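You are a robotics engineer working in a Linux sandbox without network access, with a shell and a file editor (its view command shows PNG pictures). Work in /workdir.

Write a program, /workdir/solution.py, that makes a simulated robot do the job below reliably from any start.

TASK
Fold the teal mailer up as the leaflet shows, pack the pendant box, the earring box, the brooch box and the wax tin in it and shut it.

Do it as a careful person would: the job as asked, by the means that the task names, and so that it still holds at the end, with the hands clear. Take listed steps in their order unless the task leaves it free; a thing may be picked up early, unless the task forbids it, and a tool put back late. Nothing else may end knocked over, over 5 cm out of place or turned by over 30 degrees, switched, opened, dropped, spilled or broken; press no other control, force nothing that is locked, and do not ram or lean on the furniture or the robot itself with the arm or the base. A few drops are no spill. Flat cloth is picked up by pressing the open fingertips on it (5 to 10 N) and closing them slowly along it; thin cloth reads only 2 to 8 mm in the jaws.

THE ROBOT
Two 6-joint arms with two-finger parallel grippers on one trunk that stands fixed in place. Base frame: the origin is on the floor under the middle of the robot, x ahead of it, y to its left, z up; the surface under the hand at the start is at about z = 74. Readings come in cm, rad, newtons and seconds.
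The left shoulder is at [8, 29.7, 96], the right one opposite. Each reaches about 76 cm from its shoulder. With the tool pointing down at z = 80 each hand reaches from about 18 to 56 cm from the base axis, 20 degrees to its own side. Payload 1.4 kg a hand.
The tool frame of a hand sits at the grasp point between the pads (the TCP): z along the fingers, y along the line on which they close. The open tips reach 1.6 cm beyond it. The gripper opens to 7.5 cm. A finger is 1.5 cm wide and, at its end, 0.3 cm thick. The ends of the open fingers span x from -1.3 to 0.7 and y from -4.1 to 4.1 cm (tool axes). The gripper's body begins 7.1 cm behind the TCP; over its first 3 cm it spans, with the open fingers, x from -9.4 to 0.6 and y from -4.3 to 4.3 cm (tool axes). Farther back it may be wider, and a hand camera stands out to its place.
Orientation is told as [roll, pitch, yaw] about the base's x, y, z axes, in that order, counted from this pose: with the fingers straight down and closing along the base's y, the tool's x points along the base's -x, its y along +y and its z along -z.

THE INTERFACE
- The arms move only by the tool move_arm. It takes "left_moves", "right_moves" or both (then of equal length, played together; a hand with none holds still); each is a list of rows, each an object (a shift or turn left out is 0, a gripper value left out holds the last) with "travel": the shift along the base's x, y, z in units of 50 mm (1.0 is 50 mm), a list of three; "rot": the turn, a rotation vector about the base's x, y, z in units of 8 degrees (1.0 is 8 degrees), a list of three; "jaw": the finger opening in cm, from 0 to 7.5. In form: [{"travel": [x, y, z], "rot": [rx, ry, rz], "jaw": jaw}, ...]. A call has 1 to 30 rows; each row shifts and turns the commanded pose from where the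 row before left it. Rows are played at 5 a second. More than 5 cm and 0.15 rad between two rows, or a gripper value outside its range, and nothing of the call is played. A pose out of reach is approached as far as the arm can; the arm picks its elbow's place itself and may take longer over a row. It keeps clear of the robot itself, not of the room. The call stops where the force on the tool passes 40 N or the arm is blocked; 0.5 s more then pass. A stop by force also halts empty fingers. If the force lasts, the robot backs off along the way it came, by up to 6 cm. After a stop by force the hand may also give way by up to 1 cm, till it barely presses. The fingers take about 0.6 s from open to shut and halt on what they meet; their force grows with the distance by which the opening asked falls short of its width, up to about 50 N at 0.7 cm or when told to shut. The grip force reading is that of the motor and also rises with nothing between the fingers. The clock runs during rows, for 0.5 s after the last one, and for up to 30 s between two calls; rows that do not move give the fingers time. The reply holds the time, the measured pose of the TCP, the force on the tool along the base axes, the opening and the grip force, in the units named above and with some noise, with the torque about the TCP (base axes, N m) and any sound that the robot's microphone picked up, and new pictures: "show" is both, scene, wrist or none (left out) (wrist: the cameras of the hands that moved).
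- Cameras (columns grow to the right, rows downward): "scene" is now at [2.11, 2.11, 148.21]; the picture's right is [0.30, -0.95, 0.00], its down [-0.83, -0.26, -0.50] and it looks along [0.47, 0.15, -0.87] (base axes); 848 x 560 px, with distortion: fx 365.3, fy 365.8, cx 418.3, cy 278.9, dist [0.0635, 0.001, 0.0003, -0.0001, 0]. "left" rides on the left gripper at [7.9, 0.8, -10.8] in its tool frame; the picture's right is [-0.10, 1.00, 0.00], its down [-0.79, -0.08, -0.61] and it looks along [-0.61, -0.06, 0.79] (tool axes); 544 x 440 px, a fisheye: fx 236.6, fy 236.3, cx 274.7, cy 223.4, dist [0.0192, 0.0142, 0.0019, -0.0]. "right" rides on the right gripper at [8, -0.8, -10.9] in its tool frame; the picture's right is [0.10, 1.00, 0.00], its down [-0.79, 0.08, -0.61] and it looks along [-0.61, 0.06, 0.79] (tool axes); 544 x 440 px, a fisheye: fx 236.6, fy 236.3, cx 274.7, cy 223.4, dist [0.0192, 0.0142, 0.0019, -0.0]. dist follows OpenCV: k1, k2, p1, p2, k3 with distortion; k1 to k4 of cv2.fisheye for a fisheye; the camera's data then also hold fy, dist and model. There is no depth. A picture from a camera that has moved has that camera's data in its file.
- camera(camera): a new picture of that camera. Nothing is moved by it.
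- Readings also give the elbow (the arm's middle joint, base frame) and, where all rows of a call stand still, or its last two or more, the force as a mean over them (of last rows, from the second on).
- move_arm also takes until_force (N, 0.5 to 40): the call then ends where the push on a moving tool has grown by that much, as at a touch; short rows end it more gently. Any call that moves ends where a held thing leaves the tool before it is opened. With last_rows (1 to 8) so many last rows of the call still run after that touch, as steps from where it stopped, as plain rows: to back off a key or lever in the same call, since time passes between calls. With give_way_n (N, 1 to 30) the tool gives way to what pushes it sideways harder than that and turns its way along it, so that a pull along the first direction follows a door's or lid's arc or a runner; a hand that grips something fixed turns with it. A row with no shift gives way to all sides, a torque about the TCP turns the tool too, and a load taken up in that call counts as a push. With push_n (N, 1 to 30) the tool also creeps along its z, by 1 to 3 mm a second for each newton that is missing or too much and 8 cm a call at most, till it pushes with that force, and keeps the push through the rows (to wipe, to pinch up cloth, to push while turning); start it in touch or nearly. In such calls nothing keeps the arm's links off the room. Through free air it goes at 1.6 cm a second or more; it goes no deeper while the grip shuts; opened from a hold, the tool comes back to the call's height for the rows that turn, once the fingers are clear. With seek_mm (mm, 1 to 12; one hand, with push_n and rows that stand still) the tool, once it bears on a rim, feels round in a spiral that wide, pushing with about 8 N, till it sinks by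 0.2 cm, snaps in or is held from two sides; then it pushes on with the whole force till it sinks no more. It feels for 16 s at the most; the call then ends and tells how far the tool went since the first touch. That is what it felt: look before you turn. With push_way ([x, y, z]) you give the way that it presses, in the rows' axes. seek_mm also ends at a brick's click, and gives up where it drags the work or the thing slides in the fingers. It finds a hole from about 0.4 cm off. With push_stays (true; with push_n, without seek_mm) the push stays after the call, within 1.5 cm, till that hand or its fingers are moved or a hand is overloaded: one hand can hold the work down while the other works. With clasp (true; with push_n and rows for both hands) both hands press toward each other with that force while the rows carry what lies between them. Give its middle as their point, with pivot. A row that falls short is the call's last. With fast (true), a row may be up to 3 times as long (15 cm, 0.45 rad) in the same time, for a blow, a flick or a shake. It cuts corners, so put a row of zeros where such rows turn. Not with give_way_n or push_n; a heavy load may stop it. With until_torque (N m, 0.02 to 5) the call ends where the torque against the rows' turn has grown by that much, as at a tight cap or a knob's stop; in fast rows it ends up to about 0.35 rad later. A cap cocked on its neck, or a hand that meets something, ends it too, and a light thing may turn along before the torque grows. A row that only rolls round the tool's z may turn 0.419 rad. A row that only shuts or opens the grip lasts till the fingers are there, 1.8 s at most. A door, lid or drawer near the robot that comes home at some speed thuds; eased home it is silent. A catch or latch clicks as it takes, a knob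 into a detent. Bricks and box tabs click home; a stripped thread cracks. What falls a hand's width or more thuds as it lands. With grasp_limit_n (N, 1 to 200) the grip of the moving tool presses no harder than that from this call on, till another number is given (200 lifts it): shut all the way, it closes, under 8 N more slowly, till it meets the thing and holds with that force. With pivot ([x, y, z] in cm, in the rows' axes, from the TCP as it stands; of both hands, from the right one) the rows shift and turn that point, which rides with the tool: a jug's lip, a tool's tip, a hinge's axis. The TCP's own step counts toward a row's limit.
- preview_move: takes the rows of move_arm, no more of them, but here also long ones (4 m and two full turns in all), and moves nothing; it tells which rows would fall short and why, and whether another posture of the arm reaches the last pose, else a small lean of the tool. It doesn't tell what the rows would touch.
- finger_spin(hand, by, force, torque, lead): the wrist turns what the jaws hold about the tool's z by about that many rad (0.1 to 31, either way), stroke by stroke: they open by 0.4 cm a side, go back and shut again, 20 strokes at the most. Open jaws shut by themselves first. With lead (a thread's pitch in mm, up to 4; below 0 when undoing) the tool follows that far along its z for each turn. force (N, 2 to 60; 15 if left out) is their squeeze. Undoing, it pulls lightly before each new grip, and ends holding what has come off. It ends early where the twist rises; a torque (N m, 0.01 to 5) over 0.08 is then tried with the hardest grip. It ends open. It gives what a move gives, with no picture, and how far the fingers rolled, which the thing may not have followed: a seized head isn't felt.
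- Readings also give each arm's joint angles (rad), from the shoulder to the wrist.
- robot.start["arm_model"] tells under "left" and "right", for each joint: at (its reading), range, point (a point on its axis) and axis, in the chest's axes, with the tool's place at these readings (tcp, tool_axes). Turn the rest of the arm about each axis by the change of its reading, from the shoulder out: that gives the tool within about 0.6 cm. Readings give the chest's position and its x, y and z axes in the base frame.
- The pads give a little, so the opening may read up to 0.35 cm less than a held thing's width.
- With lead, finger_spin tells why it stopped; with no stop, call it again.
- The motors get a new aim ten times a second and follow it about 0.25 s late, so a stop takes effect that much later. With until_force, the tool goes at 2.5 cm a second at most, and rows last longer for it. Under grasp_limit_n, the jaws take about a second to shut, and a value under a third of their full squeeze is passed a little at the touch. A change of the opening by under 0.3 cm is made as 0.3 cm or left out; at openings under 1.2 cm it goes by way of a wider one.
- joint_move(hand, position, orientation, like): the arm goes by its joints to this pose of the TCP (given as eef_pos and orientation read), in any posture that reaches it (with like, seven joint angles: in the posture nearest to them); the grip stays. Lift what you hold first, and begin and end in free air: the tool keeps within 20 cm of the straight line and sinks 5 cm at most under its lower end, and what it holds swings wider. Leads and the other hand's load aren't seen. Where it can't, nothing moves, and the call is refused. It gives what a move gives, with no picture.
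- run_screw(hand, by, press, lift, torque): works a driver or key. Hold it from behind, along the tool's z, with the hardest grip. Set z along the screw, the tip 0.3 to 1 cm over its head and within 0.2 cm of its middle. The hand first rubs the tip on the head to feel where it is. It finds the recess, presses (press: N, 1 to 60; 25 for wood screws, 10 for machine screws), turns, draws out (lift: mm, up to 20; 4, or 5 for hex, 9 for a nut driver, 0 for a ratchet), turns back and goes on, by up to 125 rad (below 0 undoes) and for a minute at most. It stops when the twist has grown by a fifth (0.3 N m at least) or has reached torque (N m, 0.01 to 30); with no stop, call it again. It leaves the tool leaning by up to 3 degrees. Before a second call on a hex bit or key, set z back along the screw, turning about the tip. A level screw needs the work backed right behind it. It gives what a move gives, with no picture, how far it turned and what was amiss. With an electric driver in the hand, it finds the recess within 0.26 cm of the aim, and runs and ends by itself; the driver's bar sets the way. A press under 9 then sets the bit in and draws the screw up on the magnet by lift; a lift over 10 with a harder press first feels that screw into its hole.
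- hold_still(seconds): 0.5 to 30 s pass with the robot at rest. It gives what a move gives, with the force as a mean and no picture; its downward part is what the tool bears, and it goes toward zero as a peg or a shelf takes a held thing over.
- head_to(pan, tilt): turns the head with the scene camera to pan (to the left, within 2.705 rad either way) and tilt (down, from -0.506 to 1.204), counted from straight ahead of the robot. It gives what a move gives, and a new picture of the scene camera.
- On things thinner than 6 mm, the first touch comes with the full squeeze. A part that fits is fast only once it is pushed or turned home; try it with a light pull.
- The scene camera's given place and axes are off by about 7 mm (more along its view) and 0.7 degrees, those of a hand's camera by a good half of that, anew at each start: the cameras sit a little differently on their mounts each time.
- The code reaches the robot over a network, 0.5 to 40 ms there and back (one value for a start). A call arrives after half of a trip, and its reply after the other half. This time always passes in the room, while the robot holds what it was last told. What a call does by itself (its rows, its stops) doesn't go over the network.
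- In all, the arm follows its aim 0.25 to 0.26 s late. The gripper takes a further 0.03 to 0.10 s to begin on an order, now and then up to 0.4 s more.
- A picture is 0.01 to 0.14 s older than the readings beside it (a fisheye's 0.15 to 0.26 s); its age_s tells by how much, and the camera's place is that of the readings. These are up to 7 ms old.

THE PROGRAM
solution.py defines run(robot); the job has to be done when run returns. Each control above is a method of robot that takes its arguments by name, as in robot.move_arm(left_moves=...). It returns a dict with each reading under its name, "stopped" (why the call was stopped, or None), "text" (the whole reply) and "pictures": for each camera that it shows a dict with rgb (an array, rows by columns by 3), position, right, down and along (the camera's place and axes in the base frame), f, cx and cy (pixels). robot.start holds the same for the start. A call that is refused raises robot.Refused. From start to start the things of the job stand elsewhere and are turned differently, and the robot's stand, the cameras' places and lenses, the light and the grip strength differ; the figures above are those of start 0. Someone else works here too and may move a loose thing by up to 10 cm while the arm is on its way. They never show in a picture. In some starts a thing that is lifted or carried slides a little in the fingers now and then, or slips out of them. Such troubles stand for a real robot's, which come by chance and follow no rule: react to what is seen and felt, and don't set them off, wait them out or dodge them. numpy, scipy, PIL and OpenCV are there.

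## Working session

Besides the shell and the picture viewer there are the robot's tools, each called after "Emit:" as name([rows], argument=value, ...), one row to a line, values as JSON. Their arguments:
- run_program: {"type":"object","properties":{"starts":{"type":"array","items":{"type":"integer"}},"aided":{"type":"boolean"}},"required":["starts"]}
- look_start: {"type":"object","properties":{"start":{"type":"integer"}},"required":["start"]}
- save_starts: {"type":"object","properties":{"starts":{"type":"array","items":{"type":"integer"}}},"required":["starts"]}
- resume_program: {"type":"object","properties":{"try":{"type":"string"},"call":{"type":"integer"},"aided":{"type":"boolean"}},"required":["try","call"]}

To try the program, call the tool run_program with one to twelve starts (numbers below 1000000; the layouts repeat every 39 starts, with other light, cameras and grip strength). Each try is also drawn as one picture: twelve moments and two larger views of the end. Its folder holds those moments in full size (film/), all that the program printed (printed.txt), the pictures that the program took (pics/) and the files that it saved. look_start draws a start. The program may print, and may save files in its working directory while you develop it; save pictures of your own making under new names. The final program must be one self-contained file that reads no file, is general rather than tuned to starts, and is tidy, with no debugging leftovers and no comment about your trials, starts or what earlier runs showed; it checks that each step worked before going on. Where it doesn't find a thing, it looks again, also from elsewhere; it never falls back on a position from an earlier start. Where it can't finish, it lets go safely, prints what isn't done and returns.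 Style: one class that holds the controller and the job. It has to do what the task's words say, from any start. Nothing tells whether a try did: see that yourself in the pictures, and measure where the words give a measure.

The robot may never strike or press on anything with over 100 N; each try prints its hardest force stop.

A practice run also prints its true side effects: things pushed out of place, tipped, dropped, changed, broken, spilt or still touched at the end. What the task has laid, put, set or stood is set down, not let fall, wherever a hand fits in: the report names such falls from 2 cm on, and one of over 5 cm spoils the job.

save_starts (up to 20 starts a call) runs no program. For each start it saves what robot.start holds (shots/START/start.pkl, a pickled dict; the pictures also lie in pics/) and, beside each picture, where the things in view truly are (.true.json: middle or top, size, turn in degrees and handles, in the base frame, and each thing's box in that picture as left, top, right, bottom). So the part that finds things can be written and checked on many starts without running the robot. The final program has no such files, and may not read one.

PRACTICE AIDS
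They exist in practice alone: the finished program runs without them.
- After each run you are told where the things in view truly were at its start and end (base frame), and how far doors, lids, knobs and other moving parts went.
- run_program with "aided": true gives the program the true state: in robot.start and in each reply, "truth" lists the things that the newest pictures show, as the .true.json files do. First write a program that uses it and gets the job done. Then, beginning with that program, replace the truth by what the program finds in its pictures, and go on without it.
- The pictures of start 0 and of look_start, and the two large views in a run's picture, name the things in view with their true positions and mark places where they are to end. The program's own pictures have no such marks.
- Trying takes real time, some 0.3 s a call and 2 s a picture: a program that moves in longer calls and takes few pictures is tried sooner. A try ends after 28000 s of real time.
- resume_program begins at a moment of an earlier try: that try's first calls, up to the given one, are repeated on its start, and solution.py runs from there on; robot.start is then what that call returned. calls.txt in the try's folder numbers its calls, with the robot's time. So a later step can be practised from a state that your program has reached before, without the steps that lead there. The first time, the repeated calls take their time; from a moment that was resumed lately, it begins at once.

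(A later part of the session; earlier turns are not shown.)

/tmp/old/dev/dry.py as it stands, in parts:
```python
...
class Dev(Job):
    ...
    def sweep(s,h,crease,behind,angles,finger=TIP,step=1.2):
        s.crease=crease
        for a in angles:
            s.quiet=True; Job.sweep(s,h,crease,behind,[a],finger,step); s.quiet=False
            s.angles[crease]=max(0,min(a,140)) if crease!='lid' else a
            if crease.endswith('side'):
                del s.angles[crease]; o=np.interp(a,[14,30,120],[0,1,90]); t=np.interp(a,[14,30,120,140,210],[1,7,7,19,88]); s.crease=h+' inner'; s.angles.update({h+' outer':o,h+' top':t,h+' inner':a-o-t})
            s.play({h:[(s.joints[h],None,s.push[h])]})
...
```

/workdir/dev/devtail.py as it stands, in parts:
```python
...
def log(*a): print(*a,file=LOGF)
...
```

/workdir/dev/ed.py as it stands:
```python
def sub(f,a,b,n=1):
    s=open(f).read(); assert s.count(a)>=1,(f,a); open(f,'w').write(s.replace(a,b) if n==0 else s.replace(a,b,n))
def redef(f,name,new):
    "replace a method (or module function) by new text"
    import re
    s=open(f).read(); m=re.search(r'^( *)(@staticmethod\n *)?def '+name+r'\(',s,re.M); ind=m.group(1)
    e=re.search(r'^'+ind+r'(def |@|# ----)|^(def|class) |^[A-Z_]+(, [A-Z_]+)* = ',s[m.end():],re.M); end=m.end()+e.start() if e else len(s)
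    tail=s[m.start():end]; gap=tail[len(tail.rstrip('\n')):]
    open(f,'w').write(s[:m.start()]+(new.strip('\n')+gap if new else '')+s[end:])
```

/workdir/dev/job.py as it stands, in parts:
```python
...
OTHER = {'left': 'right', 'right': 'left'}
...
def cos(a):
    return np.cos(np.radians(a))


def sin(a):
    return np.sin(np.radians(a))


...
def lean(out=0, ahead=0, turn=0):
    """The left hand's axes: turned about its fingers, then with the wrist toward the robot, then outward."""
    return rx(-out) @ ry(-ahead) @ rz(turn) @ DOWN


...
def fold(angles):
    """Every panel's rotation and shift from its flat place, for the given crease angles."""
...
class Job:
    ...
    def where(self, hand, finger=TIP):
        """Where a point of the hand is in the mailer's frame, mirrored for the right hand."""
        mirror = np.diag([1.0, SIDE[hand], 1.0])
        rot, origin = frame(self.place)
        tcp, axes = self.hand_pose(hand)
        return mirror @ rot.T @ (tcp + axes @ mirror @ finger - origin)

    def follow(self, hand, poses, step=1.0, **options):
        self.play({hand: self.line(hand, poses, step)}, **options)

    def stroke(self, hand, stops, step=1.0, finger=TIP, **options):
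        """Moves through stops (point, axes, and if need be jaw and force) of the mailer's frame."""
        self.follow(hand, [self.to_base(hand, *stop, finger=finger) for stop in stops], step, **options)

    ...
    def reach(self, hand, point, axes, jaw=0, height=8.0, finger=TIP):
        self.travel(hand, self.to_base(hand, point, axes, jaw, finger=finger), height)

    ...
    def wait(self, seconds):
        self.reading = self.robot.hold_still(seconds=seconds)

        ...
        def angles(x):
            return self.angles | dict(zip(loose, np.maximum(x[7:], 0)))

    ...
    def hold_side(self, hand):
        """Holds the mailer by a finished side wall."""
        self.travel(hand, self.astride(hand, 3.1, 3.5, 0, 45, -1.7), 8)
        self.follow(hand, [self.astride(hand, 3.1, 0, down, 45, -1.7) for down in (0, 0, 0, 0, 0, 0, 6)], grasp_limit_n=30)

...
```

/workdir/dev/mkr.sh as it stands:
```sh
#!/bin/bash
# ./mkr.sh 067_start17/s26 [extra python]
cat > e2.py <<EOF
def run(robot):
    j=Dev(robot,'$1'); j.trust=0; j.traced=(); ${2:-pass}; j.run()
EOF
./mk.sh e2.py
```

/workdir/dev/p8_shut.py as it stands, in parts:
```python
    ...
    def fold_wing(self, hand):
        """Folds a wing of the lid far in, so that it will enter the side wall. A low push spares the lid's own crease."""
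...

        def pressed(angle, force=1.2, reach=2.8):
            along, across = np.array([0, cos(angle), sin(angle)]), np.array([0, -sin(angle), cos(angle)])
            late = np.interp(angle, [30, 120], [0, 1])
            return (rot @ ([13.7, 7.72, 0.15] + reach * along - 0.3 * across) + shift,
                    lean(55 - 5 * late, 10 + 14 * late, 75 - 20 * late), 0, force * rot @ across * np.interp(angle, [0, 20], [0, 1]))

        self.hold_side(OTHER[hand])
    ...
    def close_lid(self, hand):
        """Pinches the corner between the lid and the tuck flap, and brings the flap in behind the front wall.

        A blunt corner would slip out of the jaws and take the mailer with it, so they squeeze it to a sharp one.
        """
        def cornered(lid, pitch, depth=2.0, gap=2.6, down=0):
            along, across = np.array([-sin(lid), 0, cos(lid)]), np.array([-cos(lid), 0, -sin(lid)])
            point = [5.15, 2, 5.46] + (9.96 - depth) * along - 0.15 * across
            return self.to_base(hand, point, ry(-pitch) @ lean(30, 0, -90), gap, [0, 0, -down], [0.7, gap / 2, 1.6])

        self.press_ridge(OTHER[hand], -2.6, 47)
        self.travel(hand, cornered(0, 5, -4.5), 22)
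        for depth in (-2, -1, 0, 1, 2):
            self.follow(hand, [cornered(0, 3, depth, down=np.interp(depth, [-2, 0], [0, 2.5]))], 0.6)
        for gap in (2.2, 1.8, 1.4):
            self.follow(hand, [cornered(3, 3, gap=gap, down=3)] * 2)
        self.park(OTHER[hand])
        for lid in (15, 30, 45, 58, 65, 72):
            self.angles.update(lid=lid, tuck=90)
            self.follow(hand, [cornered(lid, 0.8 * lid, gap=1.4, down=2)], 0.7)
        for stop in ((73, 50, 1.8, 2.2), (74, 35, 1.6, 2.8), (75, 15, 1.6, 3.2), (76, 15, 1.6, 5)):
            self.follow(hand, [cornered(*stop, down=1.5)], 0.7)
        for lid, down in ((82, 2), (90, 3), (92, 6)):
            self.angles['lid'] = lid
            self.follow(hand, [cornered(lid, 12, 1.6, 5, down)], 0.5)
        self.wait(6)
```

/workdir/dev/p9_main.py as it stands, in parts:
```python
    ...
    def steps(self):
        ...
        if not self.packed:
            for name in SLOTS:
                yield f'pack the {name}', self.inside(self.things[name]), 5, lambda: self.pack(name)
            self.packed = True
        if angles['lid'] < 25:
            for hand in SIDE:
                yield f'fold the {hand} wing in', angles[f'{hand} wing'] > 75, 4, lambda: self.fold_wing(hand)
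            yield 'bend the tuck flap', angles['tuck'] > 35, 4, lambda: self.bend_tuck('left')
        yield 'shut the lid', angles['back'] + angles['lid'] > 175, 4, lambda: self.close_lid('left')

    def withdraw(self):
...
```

Emit:
resume_program(try="080_start95", call=794, aided=true)

```text
start 95: the program ran to its end; ended at 1791 s after 63 calls; force stops 0; side effects: none; picture: runs/081_start95/film.png
truly, at the start (base frame, cm): teal mailer middle [28.9, 11.1, 74.1], turned -119.0 degrees; pendant box middle [22.5, 32.2, 74.9], turned 115.0 degrees; teal mailer inside top [29.2, 10.9, 74.3], turned -119.0 degrees; earring box middle [42.9, -29.2, 74.9], turned -37.0 degrees; brooch box middle [32.9, -21.6, 74.9], turned 106.0 degrees; wax tin middle [29.9, 33.5, 74.8], turned -177.0 degrees; teal mailer left outer wall middle [34.4, 21.2, 74.1], turned to -0.0 degrees (shut 90.0, open 0.0); teal mailer left wall top middle [35.8, 23.9, 74.1], turned to -0.0 degrees (shut 90.0, open 0.0); teal mailer left inner wall middle [37.2, 26.4, 74.1], turned to -0.0 degrees (shut 90.0, open 0.0); teal mailer left front ear middle [27.3, 24.2, 74.1], turned to -0.0 degrees (shut 90.0, open 0.0); teal mailer left back ear middle [40.7, 16.9, 74.1], turned to 0.0 degrees (shut 90.0, open 0.0); teal mailer front wall middle [22.1, 14.9, 74.1], turned to 0.0 degrees (shut 90.0, open 0.0); teal mailer right back ear middle [30.5, -1.9, 74.1], turned to 0.0 degrees (shut 90.0, open 0.0); teal mailer right wall top middle [22.0, -1.6, 74.1], turned to -0.0 degrees (shut 90.0, open 0.0); teal mailer right inner wall middle [20.6, -4.1, 74.1], turned to -0.0 degrees (shut 90.0, open 0.0); teal mailer right outer wall middle [23.4, 1.0, 74.1], turned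 to -0.0 degrees (shut 90.0, open 0.0)
truly, at the end (base frame, cm): teal mailer lid middle [40.4, -0.8, 79.2], turned to 91.3 degrees (shut 90.0, open 0.0); teal mailer tuck flap middle [35.5, -0.6, 76.7], turned to 88.4 degrees (shut 90.0, open 0.0); teal mailer front wall middle [35.2, -0.6, 76.8], turned to 89.3 degrees (shut 90.0, open 0.0); teal mailer left wall top middle [40.7, 7.7, 79.5], turned to 89.9 degrees (shut 90.0, open 0.0); teal mailer left lid wing middle [40.8, 6.9, 77.3], turned to 88.8 degrees (shut 90.0, open 0.0); teal mailer back wall middle [45.4, -1.0, 76.8], turned to 91.2 degrees (shut 90.0, open 0.0); teal mailer right wall top middle [39.9, -9.3, 79.5], turned to 89.6 degrees (shut 90.0, open 0.0); teal mailer left inner wall middle [40.7, 7.3, 76.9], turned to 89.3 degrees (shut 90.0, open 0.0); teal mailer left outer wall middle [40.7, 8.1, 76.8], turned to 89.5 degrees (shut 90.0, open 0.0); teal mailer right inner wall middle [40.0, -8.9, 76.9], turned to 89.7 degrees (shut 90.0, open 0.0); teal mailer right outer wall middle [39.9, -9.6, 76.8], turned to 89.5 degrees (shut 90.0, open 0.0); mailer leaflet middle [68.6, 1.0, 87.3], turned -74.0 degrees
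truly, parts that move: teal mailer left outer wall turns from 90 (shut) to 0 (open) degrees: -0 at the start, -0 to 90.5 on the way, 89.5 at the end; teal mailer left wall top turns from 90 (shut) to 0 (open) degrees: -0 at the start, -0 to 93.8 on the way, 89.9 at the end; teal mailer left inner wall turns from 90 (shut) to 0 (open) degrees: -0 at the start, -0 to 89.3 on the way, 89.3 at the end; teal mailer left front ear turns from 90 (shut) to 0 (open) degrees: -0 at the start, -0 to -0 on the way, -0 at the end; teal mailer left back ear turns from 90 (shut) to 0 (open) degrees: 0 at the start, 0 to 0 on the way, 0 at the end; teal mailer front wall turns from 90 (shut) to 0 (open) degrees: 0 at the start, 0 to 89.5 on the way, 89.3 at the end; teal mailer right back ear turns from 90 (shut) to 0 (open) degrees: 0 at the start, 0 to 0 on the way, 0 at the end; teal mailer right wall top turns from 90 (shut) to 0 (open) degrees: -0 at the start, -0 to 91.8 on the way, 89.6 at the end
```

```bash
cut -c1-150 /workdir/runs/081_start95/log.txt
```

```text
  [807] travel stopped in row 4 (left hand): the held thing left the tool; the commanded pose is now the measured one [-0.5, 0.5, 1.3] [-0.2, 0.4, 0.6
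  [808] travel stopped in row 5 (left hand): the held thing left the tool; the commanded pose is now the measured one [-1.3, 0.9, 0.8] [-1.2, -0.4, -0
   [828] t1570 P[40.7  0.6 -0.8] err [ 0.7  0.4 -0. ] | lid=89 tuck=91 Lwing=89 | BAD Ltop 96/90, Rtop 98/90 | fit 0.077 cpu 5
pressed 5 lid=91.5 tuck=90.3 front=89.3 Lwing=88.8 Rwing=88.8
off lid=90.9 tuck=90.3 front=89.3 Lwing=88.8 Rwing=88.8
20 s later lid=90.9 tuck=90.3 front=89.3 Lwing=88.8 Rwing=88.8
pressed 30 lid=91.5 tuck=89.5 front=89.4 Lwing=88.8 Rwing=88.8
off lid=91.4 tuck=89.5 back=91.2 front=89.4 Lwing=88.8 Rwing=88.8
20 s later lid=91.4 tuck=89.5 back=91.2 front=89.4 Lwing=88.8 Rwing=88.8
pressed 90 lid=91.5 tuck=88.4 front=89.3 Lwing=88.8 Rwing=88.8
off lid=91.3 tuck=88.4 back=91.2 front=89.3 Lwing=88.8 Rwing=88.8
20 s later lid=91.3 tuck=88.4 back=91.2 front=89.3 Lwing=88.8 Rwing=88.8
```

```bash
cd /workdir/dev; python - <<'EOF'
from ed import *
sub('p8_shut.py',"""        def pressed(angle, force=1.2, reach=2.8):""","""        def pressed(angle, force=3.0, reach=2.8):""")
sub('p8_shut.py',"""                    lean(55 - 5 * late, 10 + 14 * late, 75 - 20 * late), 0, force * rot @ across * np.interp(angle, [0, 20], [0, 1]))""",
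"""                    lean(55 - 5 * late, 10 + 14 * late, 75 - 20 * late),
                    0, force * rot @ across * np.interp(angle, [0, 20, 90, 135], [0, 1, 1, 0.4]))""")
sub('p8_shut.py',"""        for gap in (2.2, 1.8, 1.4):
            self.follow(hand, [cornered(3, 3, gap=gap, down=3)] * 2)
""","""        self.follow(hand, [cornered(3, 3, gap=gap, down=3) for gap in (2.3, 2.3, 1.9, 1.9)])
""")
sub('p8_shut.py',"gap=1.4, down=2","gap=1.9, down=2")
sub('p8_shut.py',"(73, 50, 1.8, 2.2), ","(73, 50, 1.8, 2.4), ")
sub('p8_shut.py',"""        self.wait(6)
""","""        self.wait(30)

    def press_lid(self, hand):
        """Holds the lid down until its crease has settled, since only friction keeps it shut."""
        def pressing(lid, down):
            return [5.15 - 8.3 * sin(lid) + 0.15 * cos(lid), 1, 5.46 + 8.3 * cos(lid) + 0.15 * sin(lid)], lean(20, 10, -90), 0, [0, 0, -down]

        self.reach(hand, *pressing(self.angles['lid'] - 15, 0)[:3], 12)
        self.stroke(hand, [pressing(85, 1), pressing(91, 5)], 0.5)
        self.angles.update(lid=90, tuck=90)
        self.wait(30)
""")
sub('p9_main.py',"""        yield 'shut the lid', angles['back'] + angles['lid'] > 175, 4, lambda: self.close_lid('left')
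""","""        yield 'shut the lid', angles['lid'] > 65, 4, lambda: self.close_lid('left')
        yield 'press the lid down', angles['back'] + angles['lid'] > 177, 4, lambda: self.press_lid('left')
""")
EOF
./mkr.sh 076_start95/s37 "j.traced=('wing','shut'); j.tries['shut the lid']=3; j.tries['fold the left wing in']=2"
```

```text
  File "<stdin>", line 13
    ""","""        self.wait(30)
        ^^^^^^^^^^^^^^^^^^^^^^^^
SyntaxError: invalid syntax. Perhaps you forgot a comma?
```

Emit:
resume_program(try="076_start95", call=579, aided=true)

```text
start 95: the program ran to its end; ended at 1511 s after 212 calls; force stops 0; side effects: none; picture: runs/082_start95/film.png
truly, at the start (base frame, cm): teal mailer middle [28.9, 11.1, 74.1], turned -119.0 degrees; pendant box middle [22.5, 32.2, 74.9], turned 115.0 degrees; teal mailer inside top [29.2, 10.9, 74.3], turned -119.0 degrees; earring box middle [42.9, -29.2, 74.9], turned -37.0 degrees; brooch box middle [32.9, -21.6, 74.9], turned 106.0 degrees; wax tin middle [29.9, 33.5, 74.8], turned -177.0 degrees; teal mailer left outer wall middle [34.4, 21.2, 74.1], turned to -0.0 degrees (shut 90.0, open 0.0); teal mailer left wall top middle [35.8, 23.9, 74.1], turned to -0.0 degrees (shut 90.0, open 0.0); teal mailer left inner wall middle [37.2, 26.4, 74.1], turned to -0.0 degrees (shut 90.0, open 0.0); teal mailer left front ear middle [27.3, 24.2, 74.1], turned to -0.0 degrees (shut 90.0, open 0.0); teal mailer left back ear middle [40.7, 16.9, 74.1], turned to 0.0 degrees (shut 90.0, open 0.0); teal mailer front wall middle [22.1, 14.9, 74.1], turned to 0.0 degrees (shut 90.0, open 0.0); teal mailer right back ear middle [30.5, -1.9, 74.1], turned to 0.0 degrees (shut 90.0, open 0.0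); teal mailer right wall top middle [22.0, -1.6, 74.1], turned to -0.0 degrees (shut 90.0, open 0.0); teal mailer right inner wall middle [20.6, -4.1, 74.1], turned to -0.0 degrees (shut 90.0, open 0.0); teal mailer right outer wall middle [23.4, 1.0, 74.1], turned to -0.0 degrees (shut 90.0, open 0.0)
truly, at the end (base frame, cm): teal mailer inside top [40.9, -1.1, 74.3], turned -92.0 degrees; brooch box middle [39.0, 1.7, 75.2], turned 87.0 degrees; wax tin middle [38.3, -4.7, 75.1], turned 172.0 degrees; teal mailer left wall top middle [40.8, 7.4, 79.4], turned to 90.8 degrees (shut 90.0, open 0.0); teal mailer right wall top middle [40.2, -9.6, 79.5], turned to 89.8 degrees (shut 90.0, open 0.0); teal mailer left lid wing middle [40.5, 6.6, 78.8], turned to 88.3 degrees (shut 90.0, open 0.0); teal mailer right lid wing middle [39.9, -8.9, 78.8], turned to 88.4 degrees (shut 90.0, open 0.0); teal mailer left outer wall middle [40.9, 7.7, 76.8], turned to 89.5 degrees (shut 90.0, open 0.0); teal mailer right outer wall middle [40.2, -10.0, 76.8], turned to 89.5 degrees (shut 90.0, open 0.0); teal mailer left inner wall middle [40.8, 7.0, 76.9], turned to 88.4 degrees (shut 90.0, open 0.0); teal mailer right inner wall middle [40.2, -9.3, 76.9], turned to 89.5 degrees (shut 90.0, open 0.0); teal mailer tuck flap middle [35.7, -0.9, 79.5], turned to 100.6 degrees (shut 90.0, open 0.0); teal mailer lid middle [40.7, -1.1, 80.6], turned to 75.2 degrees (shut 90.0, open 0.0); teal mailer front wall middle [35.3, -0.9, 76.8], turned to 89.2 degrees (shut 90.0, open 0.0); teal mailer back wall middle [45.6, -1.3, 76.8], turned to 91.3 degrees (shut 90.0, open 0.0)
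truly, parts that move: teal mailer left outer wall turns from 90 (shut) to 0 (open) degrees: -0 at the start, -0 to 90.5 on the way, 89.5 at the end; teal mailer left wall top turns from 90 (shut) to 0 (open) degrees: -0 at the start, -0 to 93.2 on the way, 90.8 at the end; teal mailer left inner wall turns from 90 (shut) to 0 (open) degrees: -0 at the start, -0 to 88.4 on the way, 88.4 at the end; teal mailer left front ear turns from 90 (shut) to 0 (open) degrees: -0 at the start, -0 to -0 on the way, -0 at the end; teal mailer left back ear turns from 90 (shut) to 0 (open) degrees: 0 at the start, 0 to 0 on the way, 0 at the end; teal mailer front wall turns from 90 (shut) to 0 (open) degrees: 0 at the start, 0 to 89.5 on the way, 89.2 at the end; teal mailer right back ear turns from 90 (shut) to 0 (open) degrees: 0 at the start, 0 to 0 on the way, 0 at the end; teal mailer right wall top turns from 90 (shut) to 0 (open) degrees: -0 at the start, -0 to 91.8 on the way, 89.8 at the end
Not done: shut the lid, and all that follows it (4 tries have failed).
```

```bash
cd /workdir/runs/082_start95; grep -v " travel \| let_go\| bear" log.txt | sed -E 's/ t[0-9.]+ / /; s/(L|R)(frontE|backE|outer|top|inner)=[0-9.]+//g; s/ +/ /g; s/g0.0\/4. //' | cut -c1-110 | head -70
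```

```text
38 fold the left wing in #2
 [583] hold_side r [-1.8 9. 3.2] g0.9/31 F[ 0. 0. 11.] 42.3 -1.7 -2.0
 [587] fold_wing l [7. 9.9 8.9] F[ 2. 1. -1.] 
 [589] fold_wing l [ 6. 10.3 8.9] F[ 2. -0. -1.] Lwing=3.0
 [591] fold_wing l [ 4.7 10.1 8.8] F[ 2. 0. -1.] Lwing=9.7
 [593] fold_wing l [4.1 9.9 8.7] F[ 4. 3. -2.] lid=7.3 Lwing=16.3
 [595] fold_wing l [3.8 9.3 8.8] F[ 5. 3. -2.] back=91.4 lid=9.2 Lwing=23.8
 [597] fold_wing l [3.8 8.7 8.8] F[4. 5. 1.] Lwing=29.3
 [599] fold_wing l [4.1 7.9 8.9] F[4. 5. 0.] lid=11.8 Lwing=34.4
 [601] fold_wing l [4.6 7.1 8.9] F[3. 7. 1.] Lwing=41.0 42.4 -2.0 -2.0
 [603] fold_wing l [5. 6.7 8.9] F[0. 8. 2.] Lwing=43.0 42.6 -2.3 -4.0
 [605] fold_wing l [5.8 5.9 8.7] F[-0. 8. 3.] lid=8.8 Lwing=45.8 42.9 -3.0 -6.0
 [608] fold_wing l [3.6 9. 8.8] F[-2. -1. 0.] lid=5.6 Lwing=27.3 42.2 -2.6 -1.0
 [610] fold_wing l [ 3.1 13.8 9.6] F[ 1. -1. -1.] Lwing=24.2
 [620] P[42.7 -1.3 -0. ] err [ 0.8 0.4 -0.2] | lid=3? Lwing=24 | BAD Rtop 98/90 | fit 0.048 cpu 4
39 fold the left wing in #3
 [624] hold_side r [-1.7 8.9 3.1] g0.9/30 F[-2. -0. 9.] 
 [628] fold_wing l [ 6.7 10. 8.9] F[ 2. -1. -1.] 
 [630] fold_wing l [ 5.6 10.3 8.7] F[ 1. -1. -1.] 
 [632] fold_wing l [ 4.3 10.2 8.5] F[ 1. 0. -0.] 
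 [634] fold_wing l [3.7 9.9 8.5] F[ 2. 1. -0.] Lwing=34.0
 [636] fold_wing l [3.3 9.3 8.5] F[ 3. 3. -1.] lid=6.0 Lwing=46.6
 [638] fold_wing l [3.1 8.7 8.5] F[ 3. 4. -1.] Lwing=62.7
 [640] fold_wing l [2.9 7.7 8.2] F[ 2. 2. -2.] lid=4.3 Lwing=91.1 42.1 -2.9 -2.0
 [642] fold_wing l [2.8 6.5 8.4] F[ 0. 2. -2.] lid=2.3 Lwing=116.9
 [644] fold_wing l [3.2 5.9 8.6] F[-2. 2. 2.] back=89.6 Lwing=131.6
 [646] fold_wing l [4.1 5.2 8.6] F[-3. 2. 1.] lid=-0.1 Lwing=144.9 42.4 -3.1 -4.0
 [649] fold_wing l [2.9 9. 8.6] F[-2. -1. 1.] Lwing=84.5
 [651] fold_wing l [ 3. 13.8 9.4] F[ 0. -1. -1.] 
 [661] P[43. -1.8 -1.6] err [0.8 0.4 0.2] | lid=1? Lwing=84 | BAD Rtop 98/90 | fit 0.046 cpu 3
40 draw the mailer into place #5
 [670] P[41.8 -0.2 -0.6] err [0.7 0.4 0.2] | | BAD Rtop 98/90 | fit 0.045 cpu 2
41 fold the right wing in
 [674] hold_side l [-1. 8.4 3.4] g0.9/38 F[0. 0. 8.] 41.3 -2.0 -3.0
 [678] fold_wing r [ 6.3 10.4 8.6] F[ 1. -0. -0.] 
 [680] fold_wing r [ 5.2 10.7 8.6] F[ 2. -1. -0.] Rwing=13.5
 [682] fold_wing r [ 4.2 10.6 8.5] F[ 3. -0. 0.] Rwing=18.3
 [684] fold_wing r [ 3.6 10.5 8.4] F[ 2. -2. 1.] Rwing=25.9
 [686] fold_wing r [ 3.3 10. 8.4] F[ 5. -5. -2.] back=91.3 lid=9.2 Rwing=35.0
 [688] fold_wing r [2.8 9.1 8.3] F[ 3. -5. -1.] Rwing=68.6
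 [690] fold_wing r [2. 7.8 8.5] F[ 1. -3. -2.] lid=2.7 Rwing=105.6
 [692] fold_wing r [2.3 6.9 8.5] F[-2. -2. 0.] Rwing=122.4
 [694] fold_wing r [2.6 6.2 8.5] F[-2. -2. 2.] lid=1.0 Rwing=133.8
 [696] fold_wing r [3.5 5.6 8.5] F[-3. -2. 1.] back=88.7 Rwing=145.4
 [699] fold_wing r [2.6 9.6 8.5] F[-1. 0. 2.] Rwing=85.0
 [701] fold_wing r [ 2.6 14.6 9.4] F[-1. 1. -2.] 
 [711] P[42. -0.5 -0.1] err [ 0.7 0.4 -0. ] | Rwing=85 | BAD Ltop 96/91, Rtop 98/90 | fit 0.046 cpu 2
42 bend the tuck flap
 [730] P[42.1 -0.5 -0.6] err [0.7 0.4 0. ] | tuck=48 | BAD Ltop 96/91, Rtop 98/90 | fit 0.054 cpu 2
43 shut the lid #3
 [740] close_lid l [ 4.6 1.3 17.9] g2.6/0 F[1. 0. 1.] 
 [742] close_lid l [ 4.4 1.3 16.8] g2.6/0 F[-3. 2. 1.] lid=4.9 tuck=60.1
 [744] close_lid l [ 3.9 1.3 15.7] g2.6/1 F[-0. 0. 6.] tuck=85.0
 [746] close_lid l [ 3.7 1.3 14.9] g2.6/0 F[-1. 1. 9.] lid=8.2 tuck=107.9
 [748] close_lid l [ 3.8 1.3 13.6] g2.6/1 F[-2. 0. 3.] lid=4.5 tuck=130.2
 [750] close_lid l [ 3.8 1.3 13.4] g2.2/1 F[ 1. -1. 3.] tuck=137.5
 [752] close_lid l [ 4. 1.3 13.5] g1.8/2 F[-2. 0. 1.] tuck=144.8
 [754] close_lid l [ 4.1 1.3 13.4] g1.4/3 F[-4. 2. 0.] tuck=151.5
 [757] close_lid stopped in row 3 (left hand): the held thing left the tool; the commanded pose is now the mea
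 [759] close_lid l [ 2.5 1.5 13.2] g1.4/3 F[ 2. -1. 4.] back=91.1 lid=11.4 41.2 -1.4 -3.0
 [760] close_lid l [ 2.5 1.5 13.2] g1.4/3 F[ 2. -1. 4.] 
 [762] close_lid l [ 0.8 1.5 12.4] g1.4/3 F[-1. 1. 8.] lid=23.6
 [764] close_lid l [-0.9 1.5 11.1] g1.4/3 F[ 0. -0. 5.] lid=38.5 Lwing=86.2
 [766] close_lid l [-2. 1.6 9.8] g1.4/5 F[ 1. -1. 4.] lid=51.4 Rwing=87.6
 [768] close_lid l [-2.5 1.5 8.8] g1.4/5 F[-2. 2. 6.] lid=59.8 Lwing=87.9
 [770] close_lid l [-3. 1.5 7.7] g1.4/4 F[1. 1. 2.] lid=69.6
 [772] close_lid l [-3.4 1.5 7.6] g2.2/3 F[-0. -0. 0.] tuck=134.3
 [774] close_lid l [-3.8 1.6 7.6] g2.8/2 F[ 2. -2. 1.] tuck=115.4 40.9 -1.4 -3.0
 [776] close_lid l [-4.4 1.5 7.7] g3.3/1 F[0. 0. 0.] tuck=102.9
 [778] close_lid l [-5. 1.4 7.3] g5.0/1 F[ 3. -1. 2.] 
```

```bash
cd /workdir/dev; python - <<'EOF'
from ed import *
sub('p8_shut.py',"""        def pressed(angle, force=1.2, reach=2.8):""","""        def pressed(angle, force=3.0, reach=2.8):""")
sub('p8_shut.py',"""                    lean(55 - 5 * late, 10 + 14 * late, 75 - 20 * late), 0, force * rot @ across * np.interp(angle, [0, 20], [0, 1]))""",
"""                    lean(55 - 5 * late, 10 + 14 * late, 75 - 20 * late),
                    0, force * rot @ across * np.interp(angle, [0, 20, 90, 135], [0, 1, 1, 0.4]))""")
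sub('p8_shut.py',"""        for gap in (2.2, 1.8, 1.4):
            self.follow(hand, [cornered(3, 3, gap=gap, down=3)] * 2)
""","""        self.follow(hand, [cornered(3, 3, gap=2.1, down=3)] * 3)
""")
sub('p8_shut.py',"gap=1.4, down=2","gap=2.1, down=2")
sub('p8_shut.py',"(73, 50, 1.8, 2.2), ","(73, 50, 1.8, 2.5), ")
sub('p8_shut.py','''        self.wait(6)
''','''        self.wait(30)

    def press_lid(self, hand):
        """Holds the lid down until its crease has settled, since only friction keeps it shut."""
        def pressing(lid, down):
            point = [5.15 - 8.3 * sin(lid) + 0.15 * cos(lid), 1, 5.46 + 8.3 * cos(lid) + 0.15 * sin(lid)]
            return point, lean(20, 10, -90), 0, [0, 0, -down]

        self.reach(hand, *pressing(self.angles['lid'] - 15, 0)[:3], 12)
        self.stroke(hand, [pressing(85, 1), pressing(91, 5)], 0.5)
        self.angles.update(lid=90, tuck=90)
        self.wait(30)
''')
sub('p9_main.py',"""        yield 'shut the lid', angles['back'] + angles['lid'] > 175, 4, lambda: self.close_lid('left')
""","""        yield 'shut the lid', angles['lid'] > 65, 4, lambda: self.close_lid('left')
        yield 'press the lid down', angles['back'] + angles['lid'] > 177, 4, lambda: self.press_lid('left')
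""")
EOF
./mkr.sh 076_start95/s37 "j.traced=('wing','shut'); j.tries['shut the lid']=3; j.tries['fold the left wing in']=2"; python dry.py 17 2>&1 | tail -6 | cut -c1-200
```

```text
fold the left wing in 
fold the right wing in 
bend the tuck flap 
shut the lid 
The mailer is folded, packed and shut.
sim s 942.4
```

Emit:
resume_program(try="076_start95", call=579, aided=true)

```text
start 95: the program ran to its end; ended at 1375 s after 91 calls; force stops 0; side effects: none; picture: runs/083_start95/film.png
truly, at the start (base frame, cm): teal mailer middle [28.9, 11.1, 74.1], turned -119.0 degrees; pendant box middle [22.5, 32.2, 74.9], turned 115.0 degrees; teal mailer inside top [29.2, 10.9, 74.3], turned -119.0 degrees; earring box middle [42.9, -29.2, 74.9], turned -37.0 degrees; brooch box middle [32.9, -21.6, 74.9], turned 106.0 degrees; wax tin middle [29.9, 33.5, 74.8], turned -177.0 degrees; teal mailer left outer wall middle [34.4, 21.2, 74.1], turned to -0.0 degrees (shut 90.0, open 0.0); teal mailer left wall top middle [35.8, 23.9, 74.1], turned to -0.0 degrees (shut 90.0, open 0.0); teal mailer left inner wall middle [37.2, 26.4, 74.1], turned to -0.0 degrees (shut 90.0, open 0.0); teal mailer left front ear middle [27.3, 24.2, 74.1], turned to -0.0 degrees (shut 90.0, open 0.0); teal mailer left back ear middle [40.7, 16.9, 74.1], turned to 0.0 degrees (shut 90.0, open 0.0); teal mailer front wall middle [22.1, 14.9, 74.1], turned to 0.0 degrees (shut 90.0, open 0.0); teal mailer right back ear middle [30.5, -1.9, 74.1], turned to 0.0 degrees (shut 90.0, open 0.0); teal mailer right wall top middle [22.0, -1.6, 74.1], turned to -0.0 degrees (shut 90.0, open 0.0); teal mailer right inner wall middle [20.6, -4.1, 74.1], turned to -0.0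 degrees (shut 90.0, open 0.0); teal mailer right outer wall middle [23.4, 1.0, 74.1], turned to -0.0 degrees (shut 90.0, open 0.0)
truly, at the end (base frame, cm): teal mailer middle [41.2, -1.7, 74.1], turned -93.0 degrees; pendant box middle [43.6, 0.5, 75.2], turned -93.0 degrees; teal mailer inside top [41.6, -1.7, 74.3], turned -93.0 degrees; earring box middle [43.0, -5.6, 75.2], turned -94.0 degrees; brooch box middle [39.7, 1.1, 75.2], turned 87.0 degrees; wax tin middle [38.9, -5.2, 75.1], turned 171.0 degrees; teal mailer right lid wing middle [45.6, -11.5, 84.5], turned to 6.3 degrees (shut 90.0, open 0.0); teal mailer left lid wing middle [44.9, 6.5, 84.5], turned to 71.2 degrees (shut 90.0, open 0.0); teal mailer right wall top middle [40.8, -10.2, 79.5], turned to 90.0 degrees (shut 90.0, open 0.0); teal mailer left wall top middle [41.6, 6.8, 79.4], turned to 92.9 degrees (shut 90.0, open 0.0); teal mailer right outer wall middle [40.8, -10.5, 76.8], turned to 89.5 degrees (shut 90.0, open 0.0); teal mailer left outer wall middle [41.6, 7.2, 76.8], turned to 89.5 degrees (shut 90.0, open 0.0); teal mailer right inner wall middle [40.8, -9.8, 76.9], turned to 89.2 degrees (shut 90.0, open 0.0); teal mailer left inner wall middle [41.6, 6.5, 76.8], turned to 86.3 degrees (shut 90.0, open 0.0); teal mailer tuck flap middle [46.2, -1.9, 91.7], turned to -0.7 degrees (shut 90.0, open 0.0); teal mailer front wall middle [36.0, -1.4, 76.8], turned to 89.2 degrees (shut 90.0, open 0.0)
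truly, parts that move: teal mailer left outer wall turns from 90 (shut) to 0 (open) degrees: -0 at the start, -0 to 89.5 on the way, 89.5 at the end; teal mailer left wall top turns from 90 (shut) to 0 (open) degrees: -0 at the start, -0 to 93.2 on the way, 92.9 at the end; teal mailer left inner wall turns from 90 (shut) to 0 (open) degrees: -0 at the start, -0 to 86.3 on the way, 86.3 at the end; teal mailer left front ear turns from 90 (shut) to 0 (open) degrees: -0 at the start, -0 to -0 on the way, -0 at the end; teal mailer left back ear turns from 90 (shut) to 0 (open) degrees: 0 at the start, 0 to 0 on the way, 0 at the end; teal mailer front wall turns from 90 (shut) to 0 (open) degrees: 0 at the start, 0 to 89.4 on the way, 89.2 at the end; teal mailer right back ear turns from 90 (shut) to 0 (open) degrees: 0 at the start, 0 to 0 on the way, 0 at the end; teal mailer right wall top turns from 90 (shut) to 0 (open) degrees: -0 at the start, -0 to 91.8 on the way, 90 at the end
Not done: fold the left wing in, and all that follows it (4 tries have failed).
```

```bash
cd /workdir/runs/083_start95; grep -v " travel \| let_go\| bear" log.txt | sed -E 's/ t[0-9.]+ / /; s/(L|R)(frontE|backE|outer|top|inner)=[0-9.]+//g; s/ +/ /g; s/g0.0\/4. //; s/(fold_wing|close_lid) //' | cut -c1-100 | head -60
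```

```text
38 fold the left wing in #2
 [583] hold_side r [-1.8 9. 3.2] g0.9/31 F[-1. -0. 12.] 42.3 -1.7 -2.0
 [587] l [7. 9.9 8.8] F[ 1. 1. -1.] 
 [589] l [ 6. 10.3 8.9] F[ 3. -0. -2.] lid=3.6 Lwing=2.8
 [591] l [ 4.3 10. 8.7] F[ 3. 2. -1.] back=91.4 lid=7.0 Lwing=13.1
 [593] l [3.9 9.7 8.7] F[3. 3. 1.] lid=9.0 Lwing=17.2
 [595] l [3.7 9.1 8.8] F[ 4. 4. -0.] lid=10.7 Lwing=23.5
 [597] l [3.7 8.4 9. ] F[2. 5. 1.] Lwing=28.4
 [599] l [4.1 7.7 9. ] F[3. 5. 1.] Lwing=34.6
 [601] l [4.6 7. 9. ] F[3. 8. 2.] Lwing=40.7 42.4 -2.1 -3.0
 [603] l [5. 6.6 9. ] F[0. 9. 3.] Lwing=42.9 42.6 -2.4 -4.0
 [605] l [5.8 5.9 8.8] F[1. 8. 2.] lid=9.1 Lwing=45.5 43.0 -3.1 -6.0
 [608] l [3.6 8.9 8.8] F[-1. 1. 2.] lid=5.6 Lwing=27.0 42.2 -2.6 -1.0
 [610] l [ 3.2 13.9 9.7] F[ 4. 0. -2.] Lwing=24.1
 [620] P[42.7 -1.2 0.7] err [0.7 0.5 0. ] | lid=5? Lwing=24 | BAD Rtop 98/90 | fit 0.050 cpu 4
39 fold the left wing in #3
 [624] hold_side r [-1.6 8.9 3.1] g0.9/29 F[-1. 1. 8.] 
 [628] l [6.7 9.9 8.9] F[ 2. 0. -1.] 
 [630] l [ 5.6 10.2 8.7] F[ 2. 0. -2.] 
 [632] l [3.9 9.9 8.5] F[ 0. 1. -1.] Lwing=30.1
 [634] l [3.4 9.7 8.4] F[ 2. 2. -1.] Lwing=40.9
 [636] l [2.9 9.1 8.5] F[ 4. 3. -2.] Lwing=58.5
 [638] l [2.6 8.3 8.4] F[ 1. 3. -1.] Lwing=78.7
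 [640] l [2.5 7.2 8.5] F[-1. 3. -2.] lid=3.0 Lwing=104.2
 [642] l [2.8 6.4 8.4] F[-1. 2. -0.] back=89.8 Lwing=121.9
 [644] l [3.2 5.8 8.5] F[-2. 2. 0.] lid=1.2 Lwing=133.9
 [646] l [4.2 5.1 8.5] F[-4. 2. 2.] Lwing=145.7 42.5 -3.1 -3.0
 [649] l [2.7 8.8 8.4] F[-4. 0. 1.] Lwing=71.2
 [651] l [ 3. 13.7 9.4] F[-0. -0. -1.] 
 [661] P[43.1 -1.8 -1. ] err [0.8 0.4 0.1] | lid=1? Lwing=71 | BAD Rtop 98/90 | fit 0.047 cpu 4
40 draw the mailer into place #5
 [670] P[41.8 -0.4 -0.8] err [0.7 0.4 0. ] | | BAD Rtop 98/90 | fit 0.045 cpu 2
```

```bash
cd /workdir/runs/083_start95; grep -n "" log.txt | sed -n '26,36p' | cut -c1-170; ls pics | grep scene.png | tr '\n' ' ' | cut -c1-600; sed -n '644,651p' calls.txt | cut -c1-100
```

```text
26:    [630] t1330.4 fold_wing l [ 5.6 10.2  8.7] g0.0/46 F[ 2.  0. -2.] 
27:    [632] t1331.3 fold_wing l [3.9 9.9 8.5] g0.0/46 F[ 0.  1. -1.] Lwing=30.1
28:    [634] t1332.3 fold_wing l [3.4 9.7 8.4] g0.0/46 F[ 2.  2. -1.] Lwing=40.9
29:    [636] t1333.2 fold_wing l [2.9 9.1 8.5] g0.0/46 F[ 4.  3. -2.] Lwing=58.5
30:    [638] t1334.2 fold_wing l [2.6 8.3 8.4] g0.0/46 F[ 1.  3. -1.] Lwing=78.7
31:    [640] t1335.2 fold_wing l [2.5 7.2 8.5] g0.0/46 F[-1.  3. -2.] lid=3.0 Lwing=104.2
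32:    [642] t1336.1 fold_wing l [2.8 6.4 8.4] g0.0/46 F[-1.  2. -0.] back=89.8 Lwing=121.9
33:    [644] t1336.9 fold_wing l [3.2 5.8 8.5] g0.0/46 F[-2.  2.  0.] lid=1.2 Lwing=133.9
34:    [646] t1337.9 fold_wing l [4.2 5.1 8.5] g0.0/46 F[-4.  2.  2.] Lwing=145.7 42.5 -3.1 -3.0
35:    [649] t1344.9 fold_wing l [2.7 8.8 8.4] g0.0/46 F[-4.  0.  1.] Lwing=71.2
36:    [651] t1346.1 fold_wing l [ 3.  13.7  9.4] g0.0/46 F[-0. -0. -1.] 
639_scene.png 641_scene.png 643_scene.png 645_scene.png 647_scene.png 649_scene.png 651_scene.png 653_scene.png 655_scene.png 657_scene.png 659_scene.png 661_scene.png 663_scene.png 666_scene.png 668_scene.png 670_scene.png 672_scene.png 674_scene.png 676_scene.png 680_scene.png 682_scene.png 684_scene.png 686_scene.png 688_scene.png 690_scene.png 692_scene.png 694_scene.png 696_scene.png 698_scene.png 700_scene.png 702_scene.png 704_scene.png 707_scene.png 709_scene.png 711_scene.png 713_scene.png 715_scene.png 717_scene.png 726_scene.png 
644 1336.9 s camera
645 1337.9 s move_arm
646 1337.9 s camera
647 1343.4 s hold_still
648 1344.9 s move_arm
649 1345.0 s camera
650 1346.1 s move_arm
651 1346.1 s camera
```

```bash
cd /workdir/runs/083_start95; python - <<'EOF'
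import cv2,numpy as np
ims=[cv2.resize(cv2.imread(f'pics/{n}_scene.png')[150:330,330:510],None,fx=2.2,fy=2.2,interpolation=cv2.INTER_CUBIC) for n in (651,700,704,707)]
cv2.imwrite('/tmp/m.png',np.clip(np.hstack(ims)*1.5,0,255).astype(np.uint8))
EOF
```

```text
(no output)
```

View /tmp/m.png

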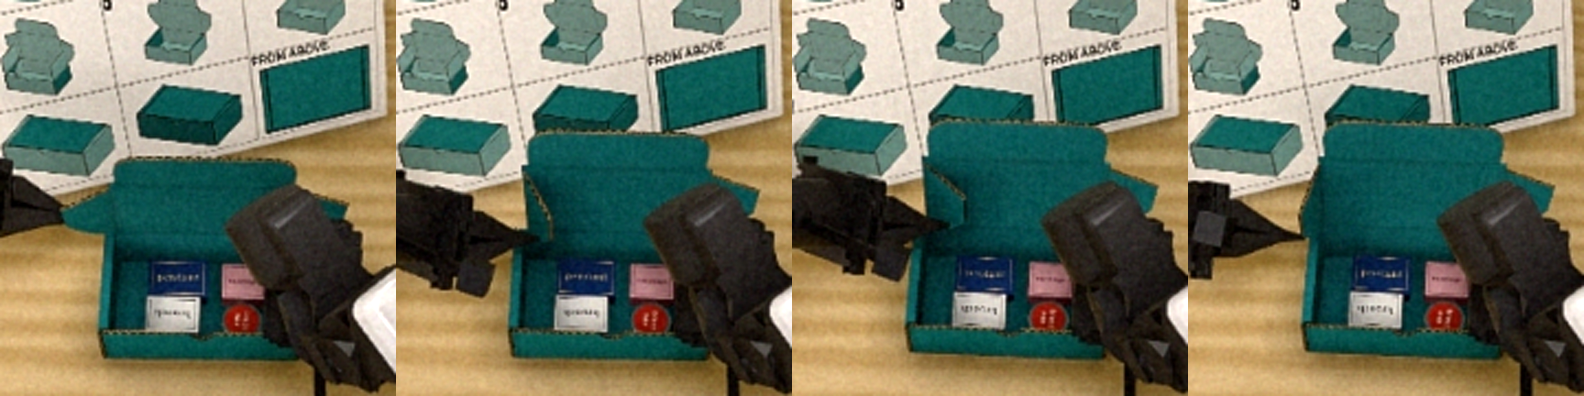

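```bash
cd /workdir/dev; python - <<'EOF'
from ed import *
redef('p8_shut.py','fold_wing','''    def fold_wing(self, hand):
        """Folds a wing of the lid far in, so that it will enter the side wall. A low push spares the lid's own crease."""
        def pressed(angle, force=(0, 0, 0), reach=3.1):
            along, across = np.array([0, cos(angle), sin(angle)]), np.array([0, -sin(angle), cos(angle)])
            late = np.interp(angle, [30, 120], [0, 1])
            return (rot @ ([14 + 0.9 * late, 7.72, 0.15] + reach * along - 0.3 * across) + shift,
                    lean(55 - 5 * late, 10 + 14 * late, 75 - 20 * late), 0, force)

        rot, shift = fold(self.angles)['lid']
        self.hold_side(OTHER[hand])
        self.reach(hand, *pressed(-15, reach=7.5)[:3], 9)
        self.sweep(hand, pressed, [-25, 0], step=0.8)
        push = np.zeros(3)
        for angle in (15, 28, 40, 50, 62, 76, 92, 110):     # the soft wrist falls behind, and has to catch up as it goes
            self.stroke(hand, [pressed(angle, push)], 0.8)
            push = np.clip(push + 2.5 * (pressed(angle)[0] - self.where(hand)), -6, 6)
        self.stroke(hand, [pressed(130, push / 2), pressed(155, [1, -0.6, 0])], 0.8)
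        self.wait(5)
        self.sweep(hand, pressed, [120, 100, 65])
        self.angles[f'{hand} wing'] = 85
        self.stroke(hand, [(pressed(65)[0] + [0, 5, 1], pressed(65)[1])], 2)
''')
EOF
./mkr.sh 076_start95/s37 "j.traced=('wing','shut'); j.tries['shut the lid']=3; j.tries['fold the left wing in']=2"; python dry.py 17 1 2>&1 | tail -6 | cut -c1-200
cat > tr.sh <<'EOF'
#!/bin/bash
grep -v " travel \| let_go\| bear" /workdir/runs/$1/log.txt | sed -E 's/ t[0-9.]+ / /; s/ +/ /g; s/g0.0\/4. //; s/^ \[[0-9]+\] [a-z_]+ ([lr]) / \1/' | sed -E "${2:-s/(L|R)(frontE|backE|outer|top|inner)=[0-9.]+//g}" | cut -c1-110
EOF
chmod +x tr.sh
```

```text
fold the left wing in 
fold the right wing in 
bend the tuck flap 
shut the lid 
The mailer is folded, packed and shut.
sim s 942.0
```

Emit:
resume_program(try="076_start95", call=579, aided=true)

```text
start 95: the program ran to its end; ended at 1531 s after 206 calls; force stops 0; side effects: none; picture: runs/084_start95/film.png
truly, at the start (base frame, cm): teal mailer middle [28.9, 11.1, 74.1], turned -119.0 degrees; pendant box middle [22.5, 32.2, 74.9], turned 115.0 degrees; teal mailer inside top [29.2, 10.9, 74.3], turned -119.0 degrees; earring box middle [42.9, -29.2, 74.9], turned -37.0 degrees; brooch box middle [32.9, -21.6, 74.9], turned 106.0 degrees; wax tin middle [29.9, 33.5, 74.8], turned -177.0 degrees; teal mailer left outer wall middle [34.4, 21.2, 74.1], turned to -0.0 degrees (shut 90.0, open 0.0); teal mailer left wall top middle [35.8, 23.9, 74.1], turned to -0.0 degrees (shut 90.0, open 0.0); teal mailer left inner wall middle [37.2, 26.4, 74.1], turned to -0.0 degrees (shut 90.0, open 0.0); teal mailer left front ear middle [27.3, 24.2, 74.1], turned to -0.0 degrees (shut 90.0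, open 0.0); teal mailer left back ear middle [40.7, 16.9, 74.1], turned to 0.0 degrees (shut 90.0, open 0.0); teal mailer front wall middle [22.1, 14.9, 74.1], turned to 0.0 degrees (shut 90.0, open 0.0); teal mailer right back ear middle [30.5, -1.9, 74.1], turned to 0.0 degrees (shut 90.0, open 0.0); teal mailer right wall top middle [22.0, -1.6, 74.1], turned to -0.0 degrees (shut 90.0, open 0.0); teal mailer right inner wall middle [20.6, -4.1, 74.1], turned to -0.0 degrees (shut 90.0, open 0.0); teal mailer right outer wall middle [23.4, 1.0, 74.1], turned to -0.0 degrees (shut 90.0, open 0.0)
truly, at the end (base frame, cm): teal mailer left wall top middle [42.0, 7.1, 79.5], turned to 90.0 degrees (shut 90.0, open 0.0); teal mailer right wall top middle [41.0, -9.9, 79.5], turned to 89.6 degrees (shut 90.0, open 0.0); teal mailer left outer wall middle [42.0, 7.5, 76.8], turned to 89.5 degrees (shut 90.0, open 0.0); teal mailer right outer wall middle [41.0, -10.2, 76.8], turned to 89.5 degrees (shut 90.0, open 0.0); teal mailer left inner wall middle [42.0, 6.8, 76.9], turned to 89.3 degrees (shut 90.0, open 0.0); teal mailer right inner wall middle [41.0, -9.5, 76.9], turned to 89.7 degrees (shut 90.0, open 0.0); teal mailer right lid wing middle [41.1, -9.1, 77.3], turned to 88.8 degrees (shut 90.0, open 0.0); teal mailer front wall middle [36.3, -1.1, 76.8], turned to 89.1 degrees (shut 90.0, open 0.0); teal mailer lid middle [41.5, -1.4, 79.2], turned to 91.3 degrees (shut 90.0, open 0.0); teal mailer back wall middle [46.6, -1.7, 76.8], turned to 91.4 degrees (shut 90.0, open 0.0)
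truly, parts that move: teal mailer left outer wall turns from 90 (shut) to 0 (open) degrees: -0 at the start, -0 to 90.5 on the way, 89.5 at the end; teal mailer left wall top turns from 90 (shut) to 0 (open) degrees: -0 at the start, -0 to 93.8 on the way, 90 at the end; teal mailer left inner wall turns from 90 (shut) to 0 (open) degrees: -0 at the start, -0 to 89.3 on the way, 89.3 at the end; teal mailer left front ear turns from 90 (shut) to 0 (open) degrees: -0 at the start, -0 to -0 on the way, -0 at the end; teal mailer left back ear turns from 90 (shut) to 0 (open) degrees: 0 at the start, 0 to 0 on the way, 0 at the end; teal mailer front wall turns from 90 (shut) to 0 (open) degrees: 0 at the start, 0 to 89.7 on the way, 89.1 at the end; teal mailer right back ear turns from 90 (shut) to 0 (open) degrees: 0 at the start, 0 to 0 on the way, 0 at the end; teal mailer right wall top turns from 90 (shut) to 0 (open) degrees: -0 at the start, -0 to 91.3 on the way, 89.6 at the end
The mailer is folded, packed and shut.
```

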